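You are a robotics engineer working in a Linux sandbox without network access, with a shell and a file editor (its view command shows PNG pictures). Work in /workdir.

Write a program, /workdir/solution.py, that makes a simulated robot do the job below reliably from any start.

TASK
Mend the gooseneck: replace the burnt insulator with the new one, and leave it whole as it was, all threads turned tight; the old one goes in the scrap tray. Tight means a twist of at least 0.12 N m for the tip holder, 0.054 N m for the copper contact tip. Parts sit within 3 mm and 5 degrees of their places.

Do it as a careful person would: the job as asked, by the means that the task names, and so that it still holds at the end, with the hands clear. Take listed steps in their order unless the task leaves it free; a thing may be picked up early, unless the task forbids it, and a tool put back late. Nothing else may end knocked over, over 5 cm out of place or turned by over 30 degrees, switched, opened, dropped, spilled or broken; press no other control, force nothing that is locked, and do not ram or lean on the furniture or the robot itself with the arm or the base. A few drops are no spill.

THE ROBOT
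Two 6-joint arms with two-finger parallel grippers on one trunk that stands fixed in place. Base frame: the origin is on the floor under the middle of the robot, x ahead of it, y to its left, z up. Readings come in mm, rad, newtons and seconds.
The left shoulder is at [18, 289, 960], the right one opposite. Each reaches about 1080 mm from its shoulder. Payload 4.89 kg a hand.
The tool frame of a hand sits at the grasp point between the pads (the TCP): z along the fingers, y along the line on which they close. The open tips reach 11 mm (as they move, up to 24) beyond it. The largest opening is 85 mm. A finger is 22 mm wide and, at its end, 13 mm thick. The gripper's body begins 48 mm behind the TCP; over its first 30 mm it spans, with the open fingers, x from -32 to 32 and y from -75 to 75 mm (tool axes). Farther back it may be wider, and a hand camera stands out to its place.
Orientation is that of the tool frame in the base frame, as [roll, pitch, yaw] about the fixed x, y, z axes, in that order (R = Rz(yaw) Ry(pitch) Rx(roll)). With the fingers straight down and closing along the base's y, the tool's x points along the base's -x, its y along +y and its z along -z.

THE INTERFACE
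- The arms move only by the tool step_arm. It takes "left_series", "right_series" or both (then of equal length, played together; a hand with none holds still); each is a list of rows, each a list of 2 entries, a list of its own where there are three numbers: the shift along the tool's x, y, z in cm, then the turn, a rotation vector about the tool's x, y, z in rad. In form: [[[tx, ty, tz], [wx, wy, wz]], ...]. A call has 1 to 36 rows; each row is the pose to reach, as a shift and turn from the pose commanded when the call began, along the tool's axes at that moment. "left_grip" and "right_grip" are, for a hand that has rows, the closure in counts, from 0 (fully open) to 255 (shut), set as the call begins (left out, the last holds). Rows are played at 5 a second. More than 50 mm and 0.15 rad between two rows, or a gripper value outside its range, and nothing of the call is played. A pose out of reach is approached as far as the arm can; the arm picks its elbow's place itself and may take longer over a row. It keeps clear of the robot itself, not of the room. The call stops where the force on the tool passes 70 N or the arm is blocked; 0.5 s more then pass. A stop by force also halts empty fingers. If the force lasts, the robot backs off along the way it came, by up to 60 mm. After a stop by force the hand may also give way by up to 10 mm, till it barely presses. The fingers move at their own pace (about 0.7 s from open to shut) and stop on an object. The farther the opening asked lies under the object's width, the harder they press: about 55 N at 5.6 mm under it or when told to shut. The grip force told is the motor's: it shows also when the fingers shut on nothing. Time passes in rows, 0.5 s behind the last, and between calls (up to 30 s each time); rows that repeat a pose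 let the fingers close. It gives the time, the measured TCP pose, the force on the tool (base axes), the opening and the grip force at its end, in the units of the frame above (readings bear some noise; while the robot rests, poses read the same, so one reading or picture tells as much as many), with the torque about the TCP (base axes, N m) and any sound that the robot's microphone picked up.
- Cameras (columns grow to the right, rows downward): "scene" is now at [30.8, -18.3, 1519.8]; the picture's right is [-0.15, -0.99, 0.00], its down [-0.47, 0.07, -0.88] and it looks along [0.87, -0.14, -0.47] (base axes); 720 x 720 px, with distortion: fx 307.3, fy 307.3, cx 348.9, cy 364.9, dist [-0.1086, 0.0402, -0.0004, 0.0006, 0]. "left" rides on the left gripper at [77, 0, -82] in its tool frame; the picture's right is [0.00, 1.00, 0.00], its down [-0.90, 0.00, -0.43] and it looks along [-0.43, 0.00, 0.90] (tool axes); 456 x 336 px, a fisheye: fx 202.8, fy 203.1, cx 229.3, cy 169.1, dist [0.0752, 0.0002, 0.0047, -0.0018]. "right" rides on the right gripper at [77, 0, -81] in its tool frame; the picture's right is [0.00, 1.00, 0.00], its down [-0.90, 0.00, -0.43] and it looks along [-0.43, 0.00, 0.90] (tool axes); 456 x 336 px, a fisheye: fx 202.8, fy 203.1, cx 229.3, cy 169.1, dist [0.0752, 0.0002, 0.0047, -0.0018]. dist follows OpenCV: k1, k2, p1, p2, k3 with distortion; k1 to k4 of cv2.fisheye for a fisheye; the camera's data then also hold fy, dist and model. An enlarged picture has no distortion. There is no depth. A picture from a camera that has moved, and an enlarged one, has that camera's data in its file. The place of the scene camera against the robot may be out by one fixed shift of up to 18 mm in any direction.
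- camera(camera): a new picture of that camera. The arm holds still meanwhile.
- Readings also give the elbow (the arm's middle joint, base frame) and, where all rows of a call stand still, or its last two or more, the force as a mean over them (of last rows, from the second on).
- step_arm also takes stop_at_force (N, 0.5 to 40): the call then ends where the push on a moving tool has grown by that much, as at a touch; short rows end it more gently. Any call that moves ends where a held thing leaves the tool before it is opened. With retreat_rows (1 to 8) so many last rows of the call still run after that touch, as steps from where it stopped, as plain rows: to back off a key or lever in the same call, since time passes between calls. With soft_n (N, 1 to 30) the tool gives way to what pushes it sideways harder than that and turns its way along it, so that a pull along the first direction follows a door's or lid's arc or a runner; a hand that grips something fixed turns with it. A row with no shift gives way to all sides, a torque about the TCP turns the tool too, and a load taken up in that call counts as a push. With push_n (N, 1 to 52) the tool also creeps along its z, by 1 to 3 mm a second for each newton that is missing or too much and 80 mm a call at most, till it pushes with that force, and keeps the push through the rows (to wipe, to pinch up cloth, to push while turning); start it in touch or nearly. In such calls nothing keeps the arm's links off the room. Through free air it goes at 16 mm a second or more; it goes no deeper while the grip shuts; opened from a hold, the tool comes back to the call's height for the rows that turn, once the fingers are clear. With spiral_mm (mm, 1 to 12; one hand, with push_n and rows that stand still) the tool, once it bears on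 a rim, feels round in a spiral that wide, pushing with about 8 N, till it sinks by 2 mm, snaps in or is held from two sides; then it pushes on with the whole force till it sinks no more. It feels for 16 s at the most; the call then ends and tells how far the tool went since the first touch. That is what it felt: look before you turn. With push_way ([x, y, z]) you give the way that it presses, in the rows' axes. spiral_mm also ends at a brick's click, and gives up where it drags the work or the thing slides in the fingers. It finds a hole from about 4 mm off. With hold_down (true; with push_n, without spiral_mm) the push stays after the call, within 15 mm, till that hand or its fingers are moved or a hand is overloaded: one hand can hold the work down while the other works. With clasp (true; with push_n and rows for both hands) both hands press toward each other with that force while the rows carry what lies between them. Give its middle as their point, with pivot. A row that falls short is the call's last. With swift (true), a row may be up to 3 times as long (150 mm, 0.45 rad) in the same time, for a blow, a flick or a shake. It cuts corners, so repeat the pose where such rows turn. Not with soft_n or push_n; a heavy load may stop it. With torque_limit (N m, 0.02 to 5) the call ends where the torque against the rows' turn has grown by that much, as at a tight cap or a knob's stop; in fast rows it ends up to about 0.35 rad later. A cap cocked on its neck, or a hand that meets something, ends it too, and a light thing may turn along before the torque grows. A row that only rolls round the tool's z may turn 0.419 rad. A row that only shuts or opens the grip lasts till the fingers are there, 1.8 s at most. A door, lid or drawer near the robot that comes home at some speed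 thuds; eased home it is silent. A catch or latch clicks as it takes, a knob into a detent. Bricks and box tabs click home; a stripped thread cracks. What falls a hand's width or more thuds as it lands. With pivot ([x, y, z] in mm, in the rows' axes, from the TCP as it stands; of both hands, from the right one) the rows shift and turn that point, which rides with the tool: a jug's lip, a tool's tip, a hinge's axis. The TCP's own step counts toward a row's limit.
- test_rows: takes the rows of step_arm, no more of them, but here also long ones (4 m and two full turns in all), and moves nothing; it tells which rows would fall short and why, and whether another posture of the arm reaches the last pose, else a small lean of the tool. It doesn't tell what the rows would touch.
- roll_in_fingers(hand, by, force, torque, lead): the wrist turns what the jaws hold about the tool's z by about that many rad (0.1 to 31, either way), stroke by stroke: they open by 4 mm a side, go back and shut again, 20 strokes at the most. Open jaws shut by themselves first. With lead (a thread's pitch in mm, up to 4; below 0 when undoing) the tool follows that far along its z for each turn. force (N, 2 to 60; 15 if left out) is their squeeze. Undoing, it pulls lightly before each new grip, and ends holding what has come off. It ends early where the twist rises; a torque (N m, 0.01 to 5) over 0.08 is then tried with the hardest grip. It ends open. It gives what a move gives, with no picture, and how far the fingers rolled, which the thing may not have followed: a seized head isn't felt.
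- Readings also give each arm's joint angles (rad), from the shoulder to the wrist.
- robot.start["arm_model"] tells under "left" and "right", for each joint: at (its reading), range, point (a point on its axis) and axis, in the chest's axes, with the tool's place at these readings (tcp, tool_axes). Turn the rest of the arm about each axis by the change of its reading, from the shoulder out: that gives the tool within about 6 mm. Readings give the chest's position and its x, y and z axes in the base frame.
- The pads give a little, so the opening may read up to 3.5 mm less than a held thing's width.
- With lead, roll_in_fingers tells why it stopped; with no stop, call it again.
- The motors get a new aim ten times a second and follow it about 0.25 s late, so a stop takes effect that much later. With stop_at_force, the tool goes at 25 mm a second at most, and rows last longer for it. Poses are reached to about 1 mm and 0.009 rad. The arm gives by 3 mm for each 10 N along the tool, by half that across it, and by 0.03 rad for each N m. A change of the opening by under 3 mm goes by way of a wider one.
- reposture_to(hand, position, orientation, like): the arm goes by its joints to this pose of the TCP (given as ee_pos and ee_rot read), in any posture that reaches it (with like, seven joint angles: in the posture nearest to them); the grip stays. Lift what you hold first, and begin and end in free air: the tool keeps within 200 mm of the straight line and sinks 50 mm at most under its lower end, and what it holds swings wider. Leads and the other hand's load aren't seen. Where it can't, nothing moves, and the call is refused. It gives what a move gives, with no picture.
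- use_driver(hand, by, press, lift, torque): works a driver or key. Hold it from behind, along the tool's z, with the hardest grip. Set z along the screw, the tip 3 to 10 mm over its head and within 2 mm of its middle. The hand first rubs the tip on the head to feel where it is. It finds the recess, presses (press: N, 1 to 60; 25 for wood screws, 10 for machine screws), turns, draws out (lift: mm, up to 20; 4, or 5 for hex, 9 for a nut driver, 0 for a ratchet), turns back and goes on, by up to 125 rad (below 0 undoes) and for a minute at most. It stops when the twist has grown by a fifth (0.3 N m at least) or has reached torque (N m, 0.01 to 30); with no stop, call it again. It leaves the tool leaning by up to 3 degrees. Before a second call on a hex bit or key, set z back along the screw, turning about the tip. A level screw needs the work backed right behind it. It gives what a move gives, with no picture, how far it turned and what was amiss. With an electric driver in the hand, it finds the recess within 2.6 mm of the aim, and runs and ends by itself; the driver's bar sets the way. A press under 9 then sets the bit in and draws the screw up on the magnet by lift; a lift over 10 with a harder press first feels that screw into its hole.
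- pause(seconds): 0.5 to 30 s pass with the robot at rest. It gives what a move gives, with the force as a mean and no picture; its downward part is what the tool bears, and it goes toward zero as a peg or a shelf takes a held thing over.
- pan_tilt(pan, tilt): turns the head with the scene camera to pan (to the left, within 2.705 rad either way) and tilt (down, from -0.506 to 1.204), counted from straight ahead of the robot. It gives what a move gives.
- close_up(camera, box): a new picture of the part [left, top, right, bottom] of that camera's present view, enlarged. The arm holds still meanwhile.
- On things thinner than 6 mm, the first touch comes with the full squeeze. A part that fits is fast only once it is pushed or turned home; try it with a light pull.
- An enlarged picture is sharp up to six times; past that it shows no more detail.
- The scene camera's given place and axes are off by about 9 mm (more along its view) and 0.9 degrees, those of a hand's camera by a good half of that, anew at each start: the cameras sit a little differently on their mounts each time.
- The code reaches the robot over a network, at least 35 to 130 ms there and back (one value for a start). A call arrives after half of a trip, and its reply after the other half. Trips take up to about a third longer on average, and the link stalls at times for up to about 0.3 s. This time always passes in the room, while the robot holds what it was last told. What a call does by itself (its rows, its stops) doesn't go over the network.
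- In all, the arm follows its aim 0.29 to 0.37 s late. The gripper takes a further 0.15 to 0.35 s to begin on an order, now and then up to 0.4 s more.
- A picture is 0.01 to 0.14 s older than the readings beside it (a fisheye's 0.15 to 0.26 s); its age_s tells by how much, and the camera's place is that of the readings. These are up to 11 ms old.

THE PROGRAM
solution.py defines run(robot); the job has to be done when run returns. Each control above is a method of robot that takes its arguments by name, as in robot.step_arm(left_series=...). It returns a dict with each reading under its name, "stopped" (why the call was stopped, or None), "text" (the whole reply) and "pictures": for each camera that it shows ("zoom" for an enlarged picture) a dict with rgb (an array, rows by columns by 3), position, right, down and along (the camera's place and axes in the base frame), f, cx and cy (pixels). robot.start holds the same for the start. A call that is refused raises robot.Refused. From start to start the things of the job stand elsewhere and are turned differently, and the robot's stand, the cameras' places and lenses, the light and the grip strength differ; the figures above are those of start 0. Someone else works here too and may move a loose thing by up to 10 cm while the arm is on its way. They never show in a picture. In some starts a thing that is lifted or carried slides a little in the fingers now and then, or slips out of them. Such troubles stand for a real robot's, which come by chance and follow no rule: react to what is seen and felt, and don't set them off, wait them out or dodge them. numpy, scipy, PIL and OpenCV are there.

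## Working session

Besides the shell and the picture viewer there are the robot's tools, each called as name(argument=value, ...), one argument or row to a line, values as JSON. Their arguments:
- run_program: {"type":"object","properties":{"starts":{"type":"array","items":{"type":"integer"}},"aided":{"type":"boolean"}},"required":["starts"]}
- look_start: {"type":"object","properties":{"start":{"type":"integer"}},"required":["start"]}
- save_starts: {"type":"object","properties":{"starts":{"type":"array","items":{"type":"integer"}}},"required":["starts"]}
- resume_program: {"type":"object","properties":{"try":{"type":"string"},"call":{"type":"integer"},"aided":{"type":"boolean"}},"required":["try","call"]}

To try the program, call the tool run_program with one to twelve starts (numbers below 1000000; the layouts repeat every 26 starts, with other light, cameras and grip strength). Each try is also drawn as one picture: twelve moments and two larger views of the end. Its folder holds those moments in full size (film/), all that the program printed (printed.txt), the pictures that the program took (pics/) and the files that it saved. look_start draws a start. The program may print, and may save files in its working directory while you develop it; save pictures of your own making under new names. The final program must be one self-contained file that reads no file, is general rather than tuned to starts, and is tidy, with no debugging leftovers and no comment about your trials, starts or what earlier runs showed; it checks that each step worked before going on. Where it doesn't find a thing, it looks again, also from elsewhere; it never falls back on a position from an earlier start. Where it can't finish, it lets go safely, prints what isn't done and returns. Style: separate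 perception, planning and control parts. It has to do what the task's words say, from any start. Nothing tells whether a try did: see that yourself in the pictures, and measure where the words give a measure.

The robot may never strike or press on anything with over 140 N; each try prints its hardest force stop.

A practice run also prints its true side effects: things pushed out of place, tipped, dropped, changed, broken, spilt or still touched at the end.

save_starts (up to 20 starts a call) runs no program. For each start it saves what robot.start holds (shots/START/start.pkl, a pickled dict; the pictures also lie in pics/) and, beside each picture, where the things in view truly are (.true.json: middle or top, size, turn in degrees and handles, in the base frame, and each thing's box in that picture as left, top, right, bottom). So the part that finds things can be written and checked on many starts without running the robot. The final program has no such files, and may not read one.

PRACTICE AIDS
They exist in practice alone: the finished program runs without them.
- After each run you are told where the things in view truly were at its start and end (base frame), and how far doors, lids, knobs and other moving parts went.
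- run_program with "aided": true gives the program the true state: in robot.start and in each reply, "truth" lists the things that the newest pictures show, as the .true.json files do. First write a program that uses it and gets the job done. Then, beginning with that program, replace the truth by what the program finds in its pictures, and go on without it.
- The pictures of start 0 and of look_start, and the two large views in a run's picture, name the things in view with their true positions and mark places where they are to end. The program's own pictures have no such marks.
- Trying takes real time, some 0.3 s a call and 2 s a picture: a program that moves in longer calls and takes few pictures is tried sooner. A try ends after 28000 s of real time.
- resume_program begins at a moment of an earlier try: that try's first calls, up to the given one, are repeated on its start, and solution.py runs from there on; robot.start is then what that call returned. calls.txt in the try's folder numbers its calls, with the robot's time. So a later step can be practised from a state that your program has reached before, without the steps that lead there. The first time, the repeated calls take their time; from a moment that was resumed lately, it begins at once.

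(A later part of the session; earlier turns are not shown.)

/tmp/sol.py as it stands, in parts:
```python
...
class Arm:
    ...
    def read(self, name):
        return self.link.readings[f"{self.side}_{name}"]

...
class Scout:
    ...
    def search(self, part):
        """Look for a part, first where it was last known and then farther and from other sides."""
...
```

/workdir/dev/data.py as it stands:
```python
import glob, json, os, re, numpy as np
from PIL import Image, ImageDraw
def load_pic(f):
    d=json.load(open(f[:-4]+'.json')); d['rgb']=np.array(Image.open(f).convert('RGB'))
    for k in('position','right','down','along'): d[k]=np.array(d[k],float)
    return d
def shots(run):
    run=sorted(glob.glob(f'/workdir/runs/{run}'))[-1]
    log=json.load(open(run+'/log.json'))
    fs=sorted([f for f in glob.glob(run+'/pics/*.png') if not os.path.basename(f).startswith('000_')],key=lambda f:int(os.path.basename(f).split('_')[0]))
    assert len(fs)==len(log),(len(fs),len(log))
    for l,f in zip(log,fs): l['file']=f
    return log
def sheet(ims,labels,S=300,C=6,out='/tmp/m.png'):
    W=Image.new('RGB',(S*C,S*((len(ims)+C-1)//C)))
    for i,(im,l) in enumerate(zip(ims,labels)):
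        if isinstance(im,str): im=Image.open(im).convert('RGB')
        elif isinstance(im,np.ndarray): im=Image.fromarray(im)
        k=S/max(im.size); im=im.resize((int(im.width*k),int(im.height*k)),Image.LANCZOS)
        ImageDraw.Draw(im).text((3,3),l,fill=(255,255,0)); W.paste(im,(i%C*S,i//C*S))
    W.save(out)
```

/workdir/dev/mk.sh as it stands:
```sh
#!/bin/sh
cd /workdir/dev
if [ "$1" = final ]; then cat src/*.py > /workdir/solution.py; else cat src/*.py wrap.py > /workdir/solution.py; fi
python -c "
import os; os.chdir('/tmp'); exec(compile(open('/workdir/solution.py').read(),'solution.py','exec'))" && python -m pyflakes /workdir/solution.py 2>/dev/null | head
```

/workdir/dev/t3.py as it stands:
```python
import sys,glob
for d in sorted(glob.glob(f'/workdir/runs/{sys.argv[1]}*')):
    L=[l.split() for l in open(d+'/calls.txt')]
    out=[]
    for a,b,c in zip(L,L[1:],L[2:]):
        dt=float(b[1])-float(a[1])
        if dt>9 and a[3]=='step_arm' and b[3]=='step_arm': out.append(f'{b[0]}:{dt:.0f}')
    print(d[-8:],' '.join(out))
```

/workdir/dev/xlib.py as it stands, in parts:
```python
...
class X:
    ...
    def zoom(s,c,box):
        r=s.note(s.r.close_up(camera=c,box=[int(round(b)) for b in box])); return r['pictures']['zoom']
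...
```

```bash
cd /workdir; python dev/t3.py 024; for s in 104 109 110; do echo == $s; grep -A14 "> stand_in_block" runs/024_start$s/log.txt | cut -c1-190 | head -14; done; echo; grep -B8 -A32 TROUBLE runs/024_start110/log.txt | cut -c1-200
```

```text
start104 305:11 591:11 668:11
start109 308:11 398:13 649:12
start110 692:11 693:15
== 104
[ 125  258.2]   > stand_in_block right
[ 131  270.1]    = find_fixture right Slab -> P(909.9,-370.3,739.6 y-1.57 t0)  
[ 131  270.1]    > bring_over right [ 909.9 -392.3  751.6] -0.126
[ 134  275.1]     = check_hold  -> None L(contact tip P(0.2,0.2,36.0 y2.59 t180) sq=True) open=12.3  
[ 137  278.5]     = check_hold  -> None L(contact tip P(0.2,0.2,36.0 y2.59 t180) sq=True) open=12.3  
[ 145  289.0]    = see right contact tip 6 -> P(908.2,-393.4,744.6 y0.42 t0) fit=0.78  
[ 145  289.0] > strip gas diffuser
[ 145  289.0]  > take_on_neck gas diffuser
[ 151  301.4]   = take_hold L(gas diffuser P(0.0,0.0,25.6 y-1.40 t180) sq=True) -> None open=19.5 gf=45.7 at P(890.4,-140.0,931.1 y-2.97 t180) 
[ 151  301.4]  > draw_out right 927.621
[ 154  304.6]   = check_hold  -> None L(gas diffuser P(0.0,0.0,25.6 y-1.40 t180) sq=True) open=19.5  
[ 154  304.6]  > park right
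[ 154  304.6]   > set_down right [ 777.8 -140.   739.6] 0.197
[ 158  312.1]    = check_hold  -> None L(gas diffuser P(0.0,0.0,25.6 y-1.40 t180) sq=True) open=19.5  
== 109
[ 131  268.9]   > stand_in_block right
[ 136  279.8]    = find_fixture right Slab -> P(859.8,-369.5,739.7 y1.56 t0)  cpu3
[ 136  279.8]    > bring_over right [ 859.9 -347.5  751.7] -0.077
[ 139  285.1]     = check_hold  -> None L(contact tip P(0.0,0.0,33.0 y2.56 t180) sq=True) open=12.3  
[ 142  288.6]     = check_hold  -> None L(contact tip P(0.0,0.0,33.0 y2.56 t180) sq=True) open=12.3  
[ 152  301.1]    = see right contact tip 6 -> P(860.5,-348.0,744.7 y0.49 t0) fit=0.75  
[ 152  301.1] > strip gas diffuser
[ 152  301.1]  > take_on_neck gas diffuser
[ 158  313.4]   = take_hold L(gas diffuser P(0.0,0.0,25.6 y-1.39 t180) sq=True) -> None open=19.4 gf=25.9 at P(840.1,-140.2,931.3 y-2.96 t180) 
[ 158  313.4]  > draw_out right 927.774
[ 161  316.7]   = check_hold  -> None L(gas diffuser P(0.0,0.0,25.6 y-1.39 t180) sq=True) open=19.4  
[ 161  316.7]  > park right
[ 161  316.7]   > set_down right [ 740.2 -187.8  739.8] 0.142
[ 165  324.7]    = check_hold  -> None L(gas diffuser P(0.0,0.0,25.6 y-1.39 t180) sq=True) open=19.4  
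== 110
[ 131  251.9]   > stand_in_block right
[ 136  262.3]    = find_fixture right Slab -> P(909.5,-419.7,739.8 y-1.57 t0)  
[ 136  262.3]    > bring_over right [ 909.5 -441.7  751.8] -0.184
[ 139  267.3]     = check_hold  -> None L(contact tip P(0.0,0.0,33.0 y2.49 t180) sq=True) open=12.3  
[ 142  270.5]     = check_hold  -> None L(contact tip P(0.0,0.0,33.0 y2.49 t180) sq=True) open=12.3  
[ 150  280.3]    = see right contact tip 6 -> P(910.3,-442.1,744.8 y0.38 t0) fit=0.79  
[ 150  280.3] > strip gas diffuser
[ 150  280.3]  > take_on_neck gas diffuser
[ 159  294.7]   = take_hold L(gas diffuser P(0.0,0.0,25.6 y-1.46 t180) sq=True) -> None open=19.7 gf=29.2 at P(889.8,-190.0,931.0 y-3.02 t180) 
[ 159  294.7]  > draw_out right 927.856
[ 162  297.8]   = check_hold  -> None L(gas diffuser P(0.0,0.0,25.6 y-1.46 t180) sq=True) open=19.7  
[ 162  297.8]  > park right
[ 162  297.8]   > set_down right [ 801.8 -285.9  739.9] 0.
[ 166  305.6]    = check_hold  -> None L(gas diffuser P(0.0,0.0,25.6 y-1.46 t180) sq=True) open=19.7  

[ 620 1010.3]   > pick_up right gas nozzle
[ 626 1020.8]    = see right gas nozzle 10 -> P(862.5,-80.2,739.9 y-1.47 t0) fit=0.84  
[ 631 1027.8]    = see right gas nozzle 4 -> P(862.5,-80.2,740.0 y-1.48 t0) fit=0.79  
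[ 632 1030.1]    = take_hold L(gas nozzle P(13.2,0.1,60.7 y-1.43 t160) sq=True) -> None open=27.1 gf=49.1 at P(854.0,-82.6,801.2 y-2.89 t160) 
[ 635 1033.8]    = check_hold  -> None L(gas nozzle P(13.2,0.1,60.7 y-1.43 t160) sq=True) open=27.1  
[ 635 1033.8]  > bring_over right [ 889.8 -189.9  957.9] 0.114
[ 637 1038.1]   SOUND heard: thud
[ 637 1038.1]   stop: stopped in row 9 (right hand): the held thing left the tool; the commanded pose is now the measured one at [839.3, -177.2, 1002.3] F [0.7, 0.0, 0.5]
[ 637 1038.1]   TROUBLE it slipped out of the fingers | move S(838.3,-202.9,1031.4 y0.11 l0.35) 20 S(839.3,-177.2,1002.3 y0.15 l0.35) open 0.0 39.3 F [0.7, 0.0, 0.5]
[ 637 1038.1] > free_hands 
[ 640 1043.4] > search gas nozzle
[ 650 1068.6]  = see_on_neck gas nozzle -> False (P(889.8,-190.7,869.5 y-1.53 t6) 0.171)  cpu21
[ 654 1083.9]    best_fit 1 9 (P(848.5,-120.4,739.9 y0.00 t0) 0.874) 
[ 663 1103.3]    best_fit 2 5 (P(848.9,-119.8,739.1 y-0.00 t0) 0.883) 
[ 663 1103.3]  = weakest_side Turned P(848.9,-119.8,739.1 y-0.00 t0) -> 0.891  
[ 663 1103.3]  = weakest_side Turned P(848.9,-119.8,739.1 y-0.00 t0) -> 0.802  
[ 663 1103.3]  = _confirm right gas nozzle [ 848.5 -120.4  783.9] -> True  cpu20
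[ 663 1103.3] = search  -> None P(848.9,-119.8,739.1 y-0.00 t0)  cpu48
[ 663 1103.3] > fit gas nozzle
[ 663 1103.3]  > fetch right gas nozzle method
[ 663 1103.3]   > pick_up right gas nozzle
[ 669 1132.6]    = see right gas nozzle 10 -> P(848.9,-119.9,739.2 y-0.00 t0) fit=0.84  
[ 676 1141.1]    = see right gas nozzle 4 -> P(849.2,-120.0,739.2 y-0.00 t0) fit=0.73  
[ 677 1142.7]    = take_hold L(gas nozzle P(13.3,-0.0,60.6 y3.08 t160) sq=True) -> None open=26.9 gf=48.6 at P(841.4,-119.3,800.6 y3.09 t160) 
[ 680 1146.4]    = check_hold  -> None L(gas nozzle P(13.3,-0.0,60.6 y3.08 t160) sq=True) open=26.9  
[ 680 1146.4]  > bring_over right [ 889.8 -189.9  957.9] 0.114
[ 684 1152.5]   = check_hold  -> None L(gas nozzle P(13.3,-0.0,60.6 y3.08 t160) sq=True) open=26.9  
[ 688 1157.3]   = check_hold  -> None L(gas nozzle P(13.3,-0.0,60.6 y3.08 t160) sq=True) open=26.9  
[ 691 1160.4]  > slide_down right 957.856 74.5
[ 692 1171.0]   stop: stopped in row 3 (right hand): it sank and bears again, or is held from two sides; the commanded pose is now the measured one at [882.4, -191.0, 947.6] F [-0.3, 0.2, -3.2]
[ 693 1185.7]   stop: stopped in row 3 (right hand): it sank and bears again, or is held from two sides; the commanded pose is now the measured one at [881.5, -190.8, 943.6] F [1.4, 0.7, 0.3]
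[ 693 1185.7]  = slide_down  -> True over=-1.3 xy=[ 0.  -0.4] 
[ 693 1185.7]  > snap_home gas nozzle
[ 694 1188.2]   SOUND heard: snap
[ 695 1189.2]  = snap_home  -> None foot=P(0.0,-0.3,131.5 y0.18 t0) F=[1.5, -1.1, -0.3] 
[ 699 1194.2]  = see_on_neck gas nozzle -> True (P(890.5,-190.1,870.7 y-1.57 t0) 0.775)  cpu5
[ 699 1194.2] > scrap burnt insulator
[ 699 1194.2]  > fetch left burnt insulator function
[ 700 1203.0]   > pick_up left burnt insulator
[ 704 1210.0]    = see left burnt insulator 10 -> P(801.6,87.2,739.9 y-1.23 t0) fit=0.83  
[ 709 1216.0]    = see left burnt insulator 4 -> P(801.8,86.8,739.9 y-1.23 t0) fit=0.87  
```

```bash
cd /workdir; grep -B8 -A32 TROUBLE runs/024_start104/log.txt | cut -c1-200
```

```text
[ 680 1166.4] > scrap burnt insulator
[ 680 1166.4]  > fetch left burnt insulator function
[ 681 1174.8]   > pick_up left burnt insulator
[ 685 1182.4]    = see left burnt insulator 10 -> P(752.8,-67.9,739.7 y-1.45 t0) fit=0.80  
[ 691 1189.5]    = see left burnt insulator 4 -> P(752.7,-67.9,739.7 y-1.45 t0) fit=0.86  
[ 692 1192.1]    = take_hold L(burnt insulator P(0.0,-0.0,25.6 y-2.15 t180) sq=True) -> None open=28.1 gf=44.2 at P(752.6,-67.7,765.0 y2.69 t180) 
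[ 695 1195.3]    = check_hold  -> None L(burnt insulator P(0.0,-0.0,25.6 y-2.15 t180) sq=True) open=28.1  
[ 696 1198.1]  stop: stopped in row 9 (left hand): the held thing left the tool; the commanded pose is now the measured one at [812.0, 45.8, 832.7] F [-0.9, -0.4, 1.0]
[ 696 1198.1]  TROUBLE it slipped out of the fingers | move S(889.3,211.3,859.7 y-0.09 l0.00) 20 S(459.9,-420.0,1170.0 y0.00 l0.00) open 39.2 0.0 F [-0.2, -1.4, -0.1]
[ 696 1198.1] > free_hands 
[ 699 1203.0] > search burnt insulator
[ 704 1214.4]    best_fit 1 13 (P(769.1,-30.1,739.6 y-0.00 t0) 0.66) 
[ 711 1227.5]    best_fit 2 43 (P(770.1,-30.5,738.8 y-0.00 t0) 0.776) 
[ 711 1227.5]  = weakest_side Turned P(770.1,-30.5,738.8 y-0.00 t0) -> 0.709  
[ 711 1227.5]  = weakest_side Turned P(770.1,-30.5,738.8 y-0.00 t0) -> 0.79  
[ 711 1227.5]  = _confirm right burnt insulator [769.1 -30.1 746.6] -> True  cpu7
[ 711 1227.5] = search  -> None P(770.1,-30.5,738.8 y-0.00 t0)  cpu10
[ 711 1227.5] > scrap burnt insulator
[ 711 1227.5]  > fetch left burnt insulator function
[ 712 1239.2]   > pick_up left burnt insulator
[ 716 1246.5]    = see left burnt insulator 10 -> P(770.1,-30.4,738.8 y-0.00 t0) fit=0.80  
[ 722 1253.6]    = see left burnt insulator 4 -> P(770.5,-30.4,738.9 y-0.00 t0) fit=0.83  
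[ 723 1256.1]    = take_hold L(burnt insulator P(-0.0,-0.0,26.2 y2.74 t180) sq=True) -> None open=27.7 gf=44.5 at P(770.2,-30.1,765.5 y2.73 t180) 
[ 726 1259.3]    = check_hold  -> None L(burnt insulator P(-0.0,-0.0,26.2 y2.74 t180) sq=True) open=27.7  
[ 729 1264.6]  = find_fixture left Slab -> P(889.3,211.3,739.8 y-1.57 t0)  
[ 729 1264.6]  > set_down left [889.3 211.3 743.6] -0.089
[ 732 1269.0]   = check_hold  -> None L(burnt insulator P(-0.0,-0.0,26.2 y2.74 t180) sq=True) open=27.7  
[ 735 1274.9]   stop: stopped in row 7 (left hand): the force on the tool changed by as much as was asked; the commanded pose now lies on the row's line, as far along as th at [890.1, 211.6, 769.6] F 
[ 735 1274.9]   = touch_down S(889.3,211.3,769.8 y-0.09 l-0.00) 5.972 -> True dz=-0.2 
[ 739 1279.2]   = see left burnt insulator 6 -> P(890.1,211.5,743.7 y0.31 t0) fit=0.87  
[ 739 1279.2] > withdraw 
[ 739 1279.2]  > free_hands 
[ 743 1287.3] END
```

```bash
cd /workdir/dev; ./mk.sh final; cd ..; md5sum solution.py; wc -l solution.py; awk 'length>120' solution.py | wc -l; grep -n -i -E "open\(|pickle|truth|debug|DEV" solution.py; diff dev/final_023.py solution.py
```

```text
bc07fa49ff546370b601a0eab154b870  solution.py
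1899 solution.py
0
905:        if index in reached or way and not is_open(stops[way[-1]], stops[index]):
1796c1796,1797
<             yaw = next(arm.planner.setting_yaws(arm.load, mouth - TIP_SHANK * UP, -1.5), None)
---
>             foot = mouth - TIP_SHANK * UP
>             yaw = next(arm.planner.setting_yaws(arm.load, foot, -1.5), None)
1799,1800c1800,1802
<                 if self.slide_down(arm, mouth[2], TIP_SHANK):
<                     self.leave(arm, Pose(mouth - TIP_SHANK * UP))
---
>                 arm.move(arm.load.standing(foot, yaw), 1.2, stop_at_force=2.5)
>                 if arm.carried.origin[2] < foot[2] + 2.2 or self.slide_down(arm, mouth[2], TIP_SHANK):
>                     self.leave(arm, Pose(foot))
```

run_program(
  starts=[112,113,114,115,116,117,118,119,120,121,122,123],
)

```text
start 112: the program ran to its end; ended at 1161 s after 686 calls; force stops 0; side effects: none; picture: runs/025_start112/film.png
truly, at the start (base frame, mm): new insulator middle [632.0, -195.0, 747.0], turned 7.0 degrees; long nozzle middle [790.0, -140.0, 916.0], turned -90.0 degrees; burnt insulator middle [790.0, -140.0, 865.0], turned -90.0 degrees; neck scrap top [790.0, 210.0, 744.0], turned -90.0 degrees
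truly, at the end (base frame, mm): new insulator middle [790.0, -141.0, 865.0], turned 8.0 degrees; long nozzle middle [790.0, -140.0, 916.0], turned -97.0 degrees; burnt insulator middle [792.0, 208.0, 751.0], turned -67.0 degrees; neck scrap top [790.0, 210.0, 744.0], turned -90.0 degrees
The tip holder took a twist of 0.28 N m; it needs 0.12 N m.
The contact tip took a twist of 0.19 N m; it needs 0.054 N m.
Done: the neck is whole and tight, and the burnt insulator is in the scrap tray.

start 113: the program ran to its end; ended at 1767 s after 906 calls; force stops 0; side effects: neck diffuser on the floor; picture: runs/025_start113/film.png
truly, at the start (base frame, mm): new insulator middle [800.0, -356.0, 747.0], turned -107.0 degrees; long nozzle middle [790.0, -40.0, 916.0], turned -90.0 degrees; burnt insulator middle [790.0, -40.0, 865.0], turned -90.0 degrees; neck scrap top [769.0, 58.0, 744.0], turned -164.0 degrees
truly, at the end (base frame, mm): new insulator middle [790.0, -40.0, 865.0], turned -89.0 degrees; steel sleeve middle [790.0, -40.0, 888.0], turned -100.0 degrees; tip holder middle [790.0, -40.0, 912.0], turned -70.0 degrees; copper contact tip middle [809.0, -293.0, 763.0], turned 118.0 degrees; long nozzle middle [691.0, -89.0, 784.0], turned -91.0 degrees; burnt insulator middle [676.0, 139.0, 747.0], turned -75.0 degrees; neck scrap top [769.0, 58.0, 744.0], turned -164.0 degrees
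The tip holder took a twist of 0.28 N m; it needs 0.12 N m.
While trying to fit the gas diffuser: it slipped out of the fingers.
Stopped: the gas diffuser is nowhere to be seen. Not done: fit the gas diffuser; fit the contact tip; fit the gas nozzle; scrap the burnt insulator.

start 114: the program ran to its end; ended at 1280 s after 733 calls; force stops 0; side effects: none; picture: runs/025_start114/film.png
truly, at the start (base frame, mm): new insulator middle [887.0, -143.0, 747.0], turned -80.0 degrees; long nozzle middle [840.0, -190.0, 916.0], turned -90.0 degrees; burnt insulator middle [840.0, -190.0, 865.0], turned -90.0 degrees; neck scrap top [840.0, 160.0, 744.0], turned -90.0 degrees
truly, at the end (base frame, mm): new insulator middle [840.0, -190.0, 865.0], turned 49.0 degrees; long nozzle middle [840.0, -190.0, 916.0], turned -91.0 degrees; burnt insulator middle [839.0, 161.0, 751.0], turned -65.0 degrees; neck scrap top [840.0, 160.0, 744.0], turned -90.0 degrees
The tip holder took a twist of 0.29 N m; it needs 0.12 N m.
The contact tip took a twist of 0.16 N m; it needs 0.054 N m.
Done: the neck is whole and tight, and the burnt insulator is in the scrap tray.

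start 115: the program ran to its end; ended at 1176 s after 694 calls; force stops 0; side effects: none; picture: runs/025_start115/film.png
truly, at the start (base frame, mm): new insulator middle [788.0, -367.0, 747.0], turned -147.0 degrees; long nozzle middle [840.0, -190.0, 916.0], turned -90.0 degrees; burnt insulator middle [840.0, -190.0, 865.0], turned -90.0 degrees; neck scrap top [840.0, 160.0, 744.0], turned -90.0 degrees
truly, at the end (base frame, mm): new insulator middle [840.0, -190.0, 865.0], turned -107.0 degrees; long nozzle middle [840.0, -190.0, 916.0], turned -91.0 degrees; burnt insulator middle [838.0, 161.0, 751.0], turned -68.0 degrees; neck scrap top [840.0, 160.0, 744.0], turned -90.0 degrees
The tip holder took a twist of 0.27 N m; it needs 0.12 N m.
The contact tip took a twist of 0.18 N m; it needs 0.054 N m.
Done: the neck is whole and tight, and the burnt insulator is in the scrap tray.

start 116: the program ran to its end; ended at 1249 s after 698 calls; force stops 0; side effects: none; picture: runs/025_start116/film.png
truly, at the start (base frame, mm): new insulator middle [871.0, -141.0, 747.0], turned 149.0 degrees; long nozzle middle [790.0, -90.0, 916.0], turned -90.0 degrees; burnt insulator middle [790.0, -90.0, 865.0], turned -90.0 degrees; neck scrap top [790.0, 260.0, 744.0], turned -90.0 degrees
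truly, at the end (base frame, mm): new insulator middle [790.0, -91.0, 865.0], turned -14.0 degrees; long nozzle middle [790.0, -90.0, 916.0], turned -91.0 degrees; burnt insulator middle [791.0, 260.0, 751.0], turned -67.0 degrees; neck scrap top [790.0, 260.0, 744.0], turned -90.0 degrees
The tip holder took a twist of 0.27 N m; it needs 0.12 N m.
The contact tip took a twist of 0.14 N m; it needs 0.054 N m.
Done: the neck is whole and tight, and the burnt insulator is in the scrap tray.

start 117: the program ran to its end; ended at 1341 s after 756 calls; force stops 0; side effects: none; picture: runs/025_start117/film.png
truly, at the start (base frame, mm): new insulator middle [856.0, 21.0, 747.0], turned -76.0 degrees; long nozzle middle [840.0, -40.0, 916.0], turned -90.0 degrees; burnt insulator middle [840.0, -40.0, 865.0], turned -90.0 degrees; neck scrap top [840.0, 310.0, 744.0], turned -90.0 degrees
truly, at the end (base frame, mm): new insulator middle [840.0, -40.0, 865.0], turned 12.0 degrees; long nozzle middle [840.0, -40.0, 916.0], turned -91.0 degrees; burnt insulator middle [840.0, 308.0, 751.0], turned -65.0 degrees; neck scrap top [840.0, 310.0, 744.0], turned -90.0 degrees
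While trying to fit the steel sleeve: it slipped out of the fingers.
The tip holder took a twist of 0.30 N m; it needs 0.12 N m.
The contact tip took a twist of 0.20 N m; it needs 0.054 N m.
Done: the neck is whole and tight, and the burnt insulator is in the scrap tray.

start 118: the program ran to its end; ended at 1659 s after 897 calls; force stops 0; side effects: none; picture: runs/025_start118/film.png
truly, at the start (base frame, mm): new insulator middle [773.0, -101.0, 747.0], turned -100.0 degrees; long nozzle middle [790.0, -140.0, 916.0], turned -90.0 degrees; burnt insulator middle [790.0, -140.0, 865.0], turned -90.0 degrees; neck scrap top [790.0, 210.0, 744.0], turned -90.0 degrees
truly, at the end (base frame, mm): new insulator middle [790.0, -141.0, 865.0], turned -1.0 degrees; long nozzle middle [791.0, -140.0, 916.0], turned -96.0 degrees; burnt insulator middle [790.0, 208.0, 751.0], turned -113.0 degrees; neck scrap top [790.0, 210.0, 744.0], turned -90.0 degrees
The tip holder took a twist of 0.28 N m; it needs 0.12 N m.
The contact tip took a twist of 0.19 N m; it needs 0.054 N m.
Done: the neck is whole and tight, and the burnt insulator is in the scrap tray.

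start 119: the program ran to its end; ended at 1193 s after 706 calls; force stops 0; side effects: none; picture: runs/025_start119/film.png
truly, at the start (base frame, mm): new insulator middle [639.0, -199.0, 747.0], turned -20.0 degrees; long nozzle middle [790.0, -90.0, 916.0], turned -90.0 degrees; burnt insulator middle [790.0, -90.0, 865.0], turned -90.0 degrees; neck scrap top [790.0, 260.0, 744.0], turned -90.0 degrees
truly, at the end (base frame, mm): new insulator middle [790.0, -91.0, 865.0], turned -20.0 degrees; long nozzle middle [790.0, -90.0, 916.0], turned -93.0 degrees; burnt insulator middle [790.0, 259.0, 751.0], turned -67.0 degrees; neck scrap top [790.0, 260.0, 744.0], turned -90.0 degrees
The tip holder took a twist of 0.31 N m; it needs 0.12 N m.
The contact tip took a twist of 0.21 N m; it needs 0.054 N m.
Done: the neck is whole and tight, and the burnt insulator is in the scrap tray.

start 120: the program ran to its end; ended at 1222 s after 703 calls; force stops 0; side effects: none; picture: runs/025_start120/film.png
truly, at the start (base frame, mm): new insulator middle [657.0, -121.0, 747.0], turned -121.0 degrees; long nozzle middle [790.0, -40.0, 916.0], turned -90.0 degrees; burnt insulator middle [790.0, -40.0, 865.0], turned -90.0 degrees; neck scrap top [790.0, 310.0, 744.0], turned -90.0 degrees
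truly, at the end (base frame, mm): new insulator middle [790.0, -40.0, 865.0], turned -121.0 degrees; long nozzle middle [790.0, -40.0, 916.0], turned -90.0 degrees; burnt insulator middle [789.0, 306.0, 751.0], turned -65.0 degrees; neck scrap top [790.0, 310.0, 744.0], turned -90.0 degrees
The tip holder took a twist of 0.28 N m; it needs 0.12 N m.
The contact tip took a twist of 0.21 N m; it needs 0.054 N m.
Done: the neck is whole and tight, and the burnt insulator is in the scrap tray.

start 121: the program ran to its end; ended at 1200 s after 702 calls; force stops 0; side effects: none; picture: runs/025_start121/film.png
truly, at the start (base frame, mm): new insulator middle [749.0, -178.0, 747.0], turned 179.0 degrees; long nozzle middle [840.0, -40.0, 916.0], turned -90.0 degrees; burnt insulator middle [840.0, -40.0, 865.0], turned -90.0 degrees; neck scrap top [840.0, 310.0, 744.0], turned -90.0 degrees
truly, at the end (base frame, mm): new insulator middle [840.0, -40.0, 865.0], turned -175.0 degrees; long nozzle middle [840.0, -40.0, 916.0], turned -90.0 degrees; burnt insulator middle [839.0, 305.0, 751.0], turned -61.0 degrees; neck scrap top [840.0, 310.0, 744.0], turned -90.0 degrees
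The tip holder took a twist of 0.29 N m; it needs 0.12 N m.
The contact tip took a twist of 0.23 N m; it needs 0.054 N m.
Done: the neck is whole and tight, and the burnt insulator is in the scrap tray.

start 122: the program ran to its end; ended at 1251 s after 710 calls; force stops 0; side effects: none; picture: runs/025_start122/film.png
truly, at the start (base frame, mm): new insulator middle [768.0, -333.0, 747.0], turned -16.0 degrees; long nozzle middle [840.0, -190.0, 916.0], turned -90.0 degrees; burnt insulator middle [840.0, -190.0, 865.0], turned -90.0 degrees; neck scrap top [840.0, 160.0, 744.0], turned -90.0 degrees
truly, at the end (base frame, mm): new insulator middle [840.0, -190.0, 865.0], turned -24.0 degrees; long nozzle middle [841.0, -190.0, 916.0], turned -91.0 degrees; burnt insulator middle [838.0, 157.0, 751.0], turned -65.0 degrees; neck scrap top [840.0, 160.0, 744.0], turned -90.0 degrees
The tip holder took a twist of 0.28 N m; it needs 0.12 N m.
The contact tip took a twist of 0.22 N m; it needs 0.054 N m.
Done: the neck is whole and tight, and the burnt insulator is in the scrap tray.

start 123: the program ran to its end; ended at 1190 s after 717 calls; force stops 0; side effects: none; picture: runs/025_start123/film.png
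truly, at the start (base frame, mm): new insulator middle [999.0, -300.0, 747.0], turned 36.0 degrees; long nozzle middle [890.0, -190.0, 916.0], turned -90.0 degrees; burnt insulator middle [890.0, -190.0, 865.0], turned -90.0 degrees; neck scrap top [890.0, 160.0, 744.0], turned -90.0 degrees
truly, at the end (base frame, mm): new insulator middle [890.0, -190.0, 865.0], turned 26.0 degrees; long nozzle middle [890.0, -190.0, 916.0], turned -90.0 degrees; burnt insulator middle [888.0, 157.0, 751.0], turned -68.0 degrees; neck scrap top [890.0, 160.0, 744.0], turned -90.0 degrees
The tip holder took a twist of 0.29 N m; it needs 0.12 N m.
The contact tip took a twist of 0.16 N m; it needs 0.054 N m.
Done: the neck is whole and tight, and the burnt insulator is in the scrap tray.
```

View /workdir/runs/025_start113/film.png

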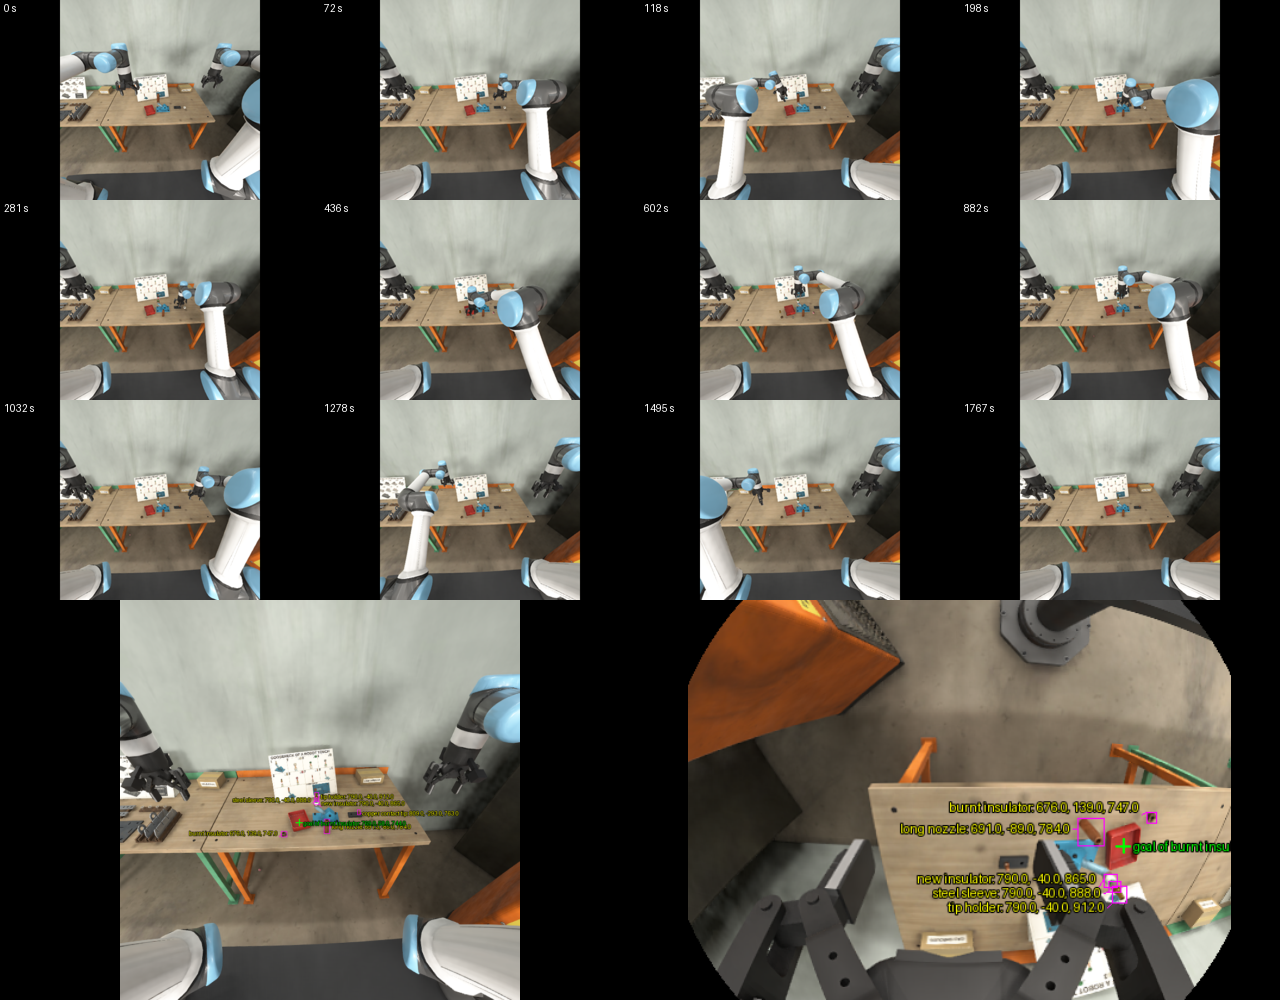

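```bash
cd /workdir; python - <<'E'
import glob, os,sys
sys.path.insert(0,'/workdir/dev')
from data import *
for s,lo,hi,out in ((113,520,720,'/tmp/m.png'),(118,60,480,'/tmp/m2.png')):
    fs=sorted(glob.glob(f'/workdir/runs/025_start{s}/pics/*zoom.png'),key=lambda f:int(os.path.basename(f).split('_')[0]))
    fs=[f for f in fs if lo<=int(os.path.basename(f).split('_')[0])<=hi][:(24 if s==113 else 72)]
    sheet(fs,[os.path.basename(f).split('_')[0] for f in fs],S=220 if s==113 else 150,C=8 if s==113 else 12,out=out)
E
```

```text
(no output)
```

View /tmp/m.png

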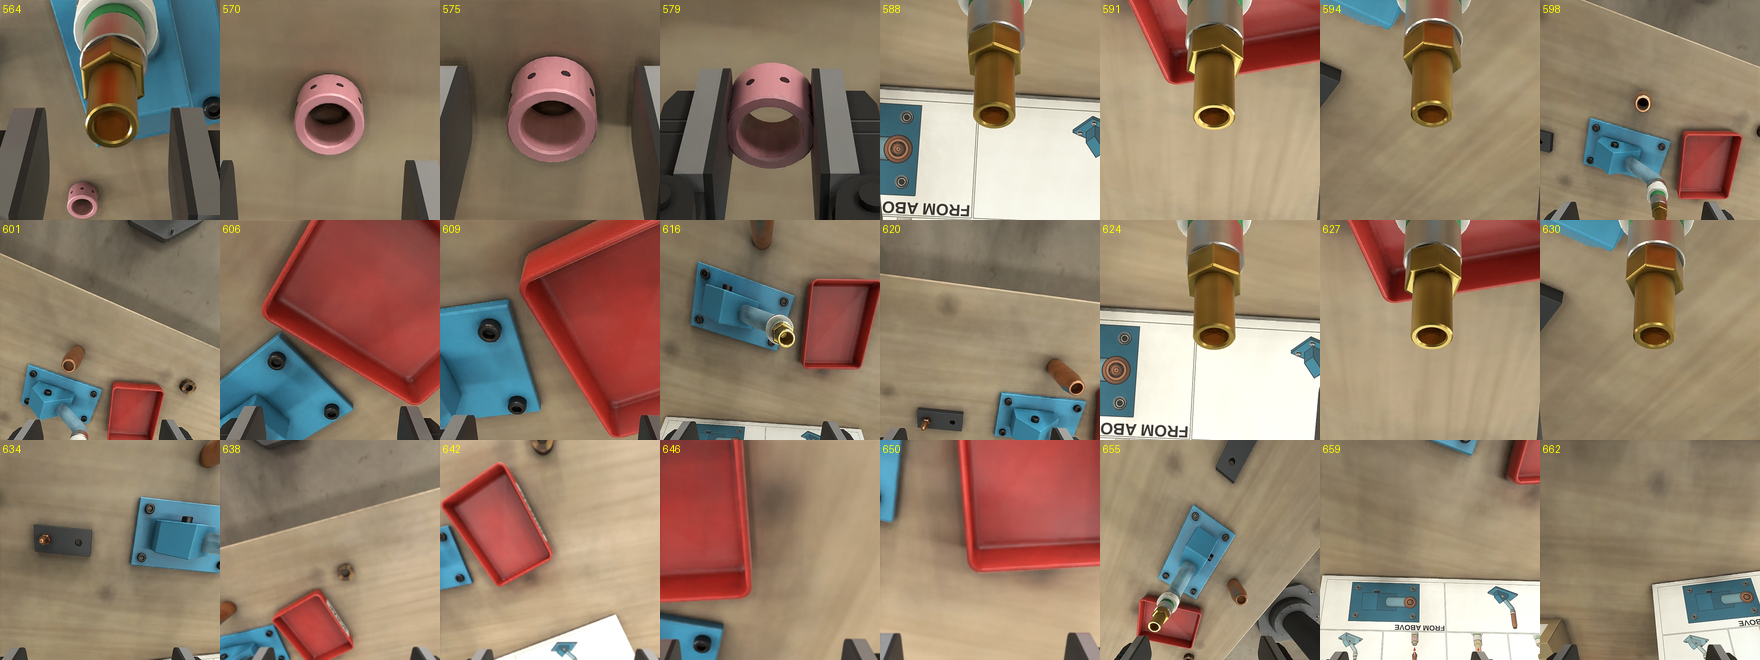

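View /tmp/m2.png

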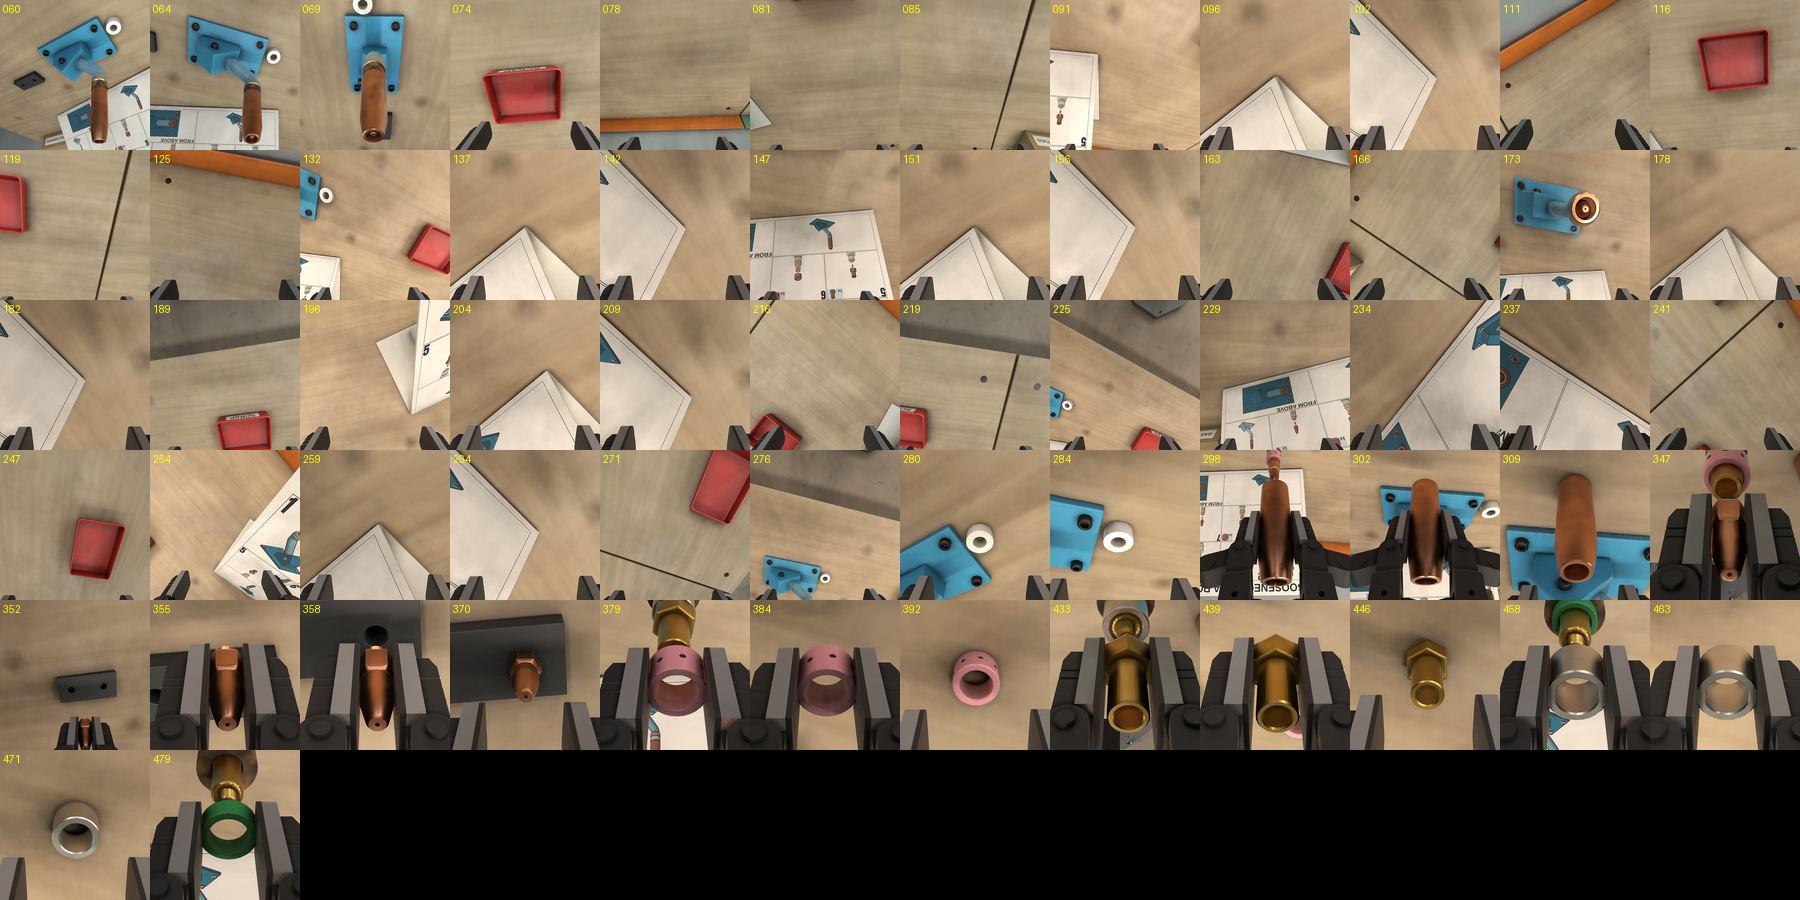

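```bash
cd /workdir/dev; cat > t4.py <<'E'
import glob,re,numpy as np
for f in sorted(glob.glob('/workdir/runs/*/log.txt')):
    L=open(f).read().split('\n'); neck=None
    for i,l in enumerate(L):
        m=re.search(r'= survey .*?P\(([-\d.]+),([-\d.]+),([-\d.]+) y([-\d.]+)',l)
        if m: neck=np.array([float(x) for x in m.groups()])
        if 'TROUBLE it slipped' in l and neck is not None:
            inj=any('INJECT' in x for x in L[i-4:i])
            at=[re.search(r' at \[([-\d.]+), ([-\d.]+), ([-\d.]+)\]',x) for x in L[i-3:i]]; at=[a for a in at if a]
            if not at: continue
            p=np.array([float(x) for x in at[-1].groups()])
            nm=[x for x in L[i:i+12] if '> search' in x]
            res=[x for x in L[i:] if '= search' in x][:1]
            q=res and re.search(r'P\(([-\d.]+),([-\d.]+),([-\d.]+) y[-\d.]+ t(\d+)',res[0])
            q=np.array([float(x) for x in q.groups()]) if q else None
            print(f.split('/')[-2],'inj' if inj else 'NAT',nm[0].split('search ')[1] if nm else '?','hand',(p-neck[:3]).round(),'rest',None if q is None else ((q[:3]-neck[:3]).round(),int(q[3]),round(np.hypot(*(q[:2]-p[:2])))))
E
python t4.py | cut -c1-150
```

```text
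015_start9 NAT steel sleeve hand [  0.   0. 197.] rest (array([  0.,   0., 140.]), 0, 0)
017_start21 NAT tip holder hand [ -1.  -0. 220.] rest (array([  0.,   0., 161.]), 0, 1)
020_start29 NAT gas diffuser hand [-102.  -39.  108.] rest (array([-106.,  -18.,    0.]), 0, 21)
021_start33 NAT green ring hand [-87. 192.  35.] rest (array([-120.,  201.,   -1.]), 0, 34)
021_start47 NAT tip holder hand [ -0.   0. 233.] rest (array([-75., -73.,   9.]), 95, 105)
022_start26 NAT green ring hand [-64.  72. 147.] rest (array([-122.,  150.,    9.]), 91, 97)
022_start52 NAT green ring hand [-109.  133.   99.] rest (array([-92., 188.,  -1.]), 0, 58)
022_start55 NAT steel sleeve hand [-76. 168.  87.] rest (array([-110.,  128.,   -0.]), 0, 53)
024_start104 NAT burnt insulator hand [-78. 186.  93.] rest (array([-120.,  110.,   -1.]), 0, 87)
024_start110 NAT gas nozzle hand [-50.  13. 262.] rest (array([-41.,  70.,  -1.]), 0, 58)
```

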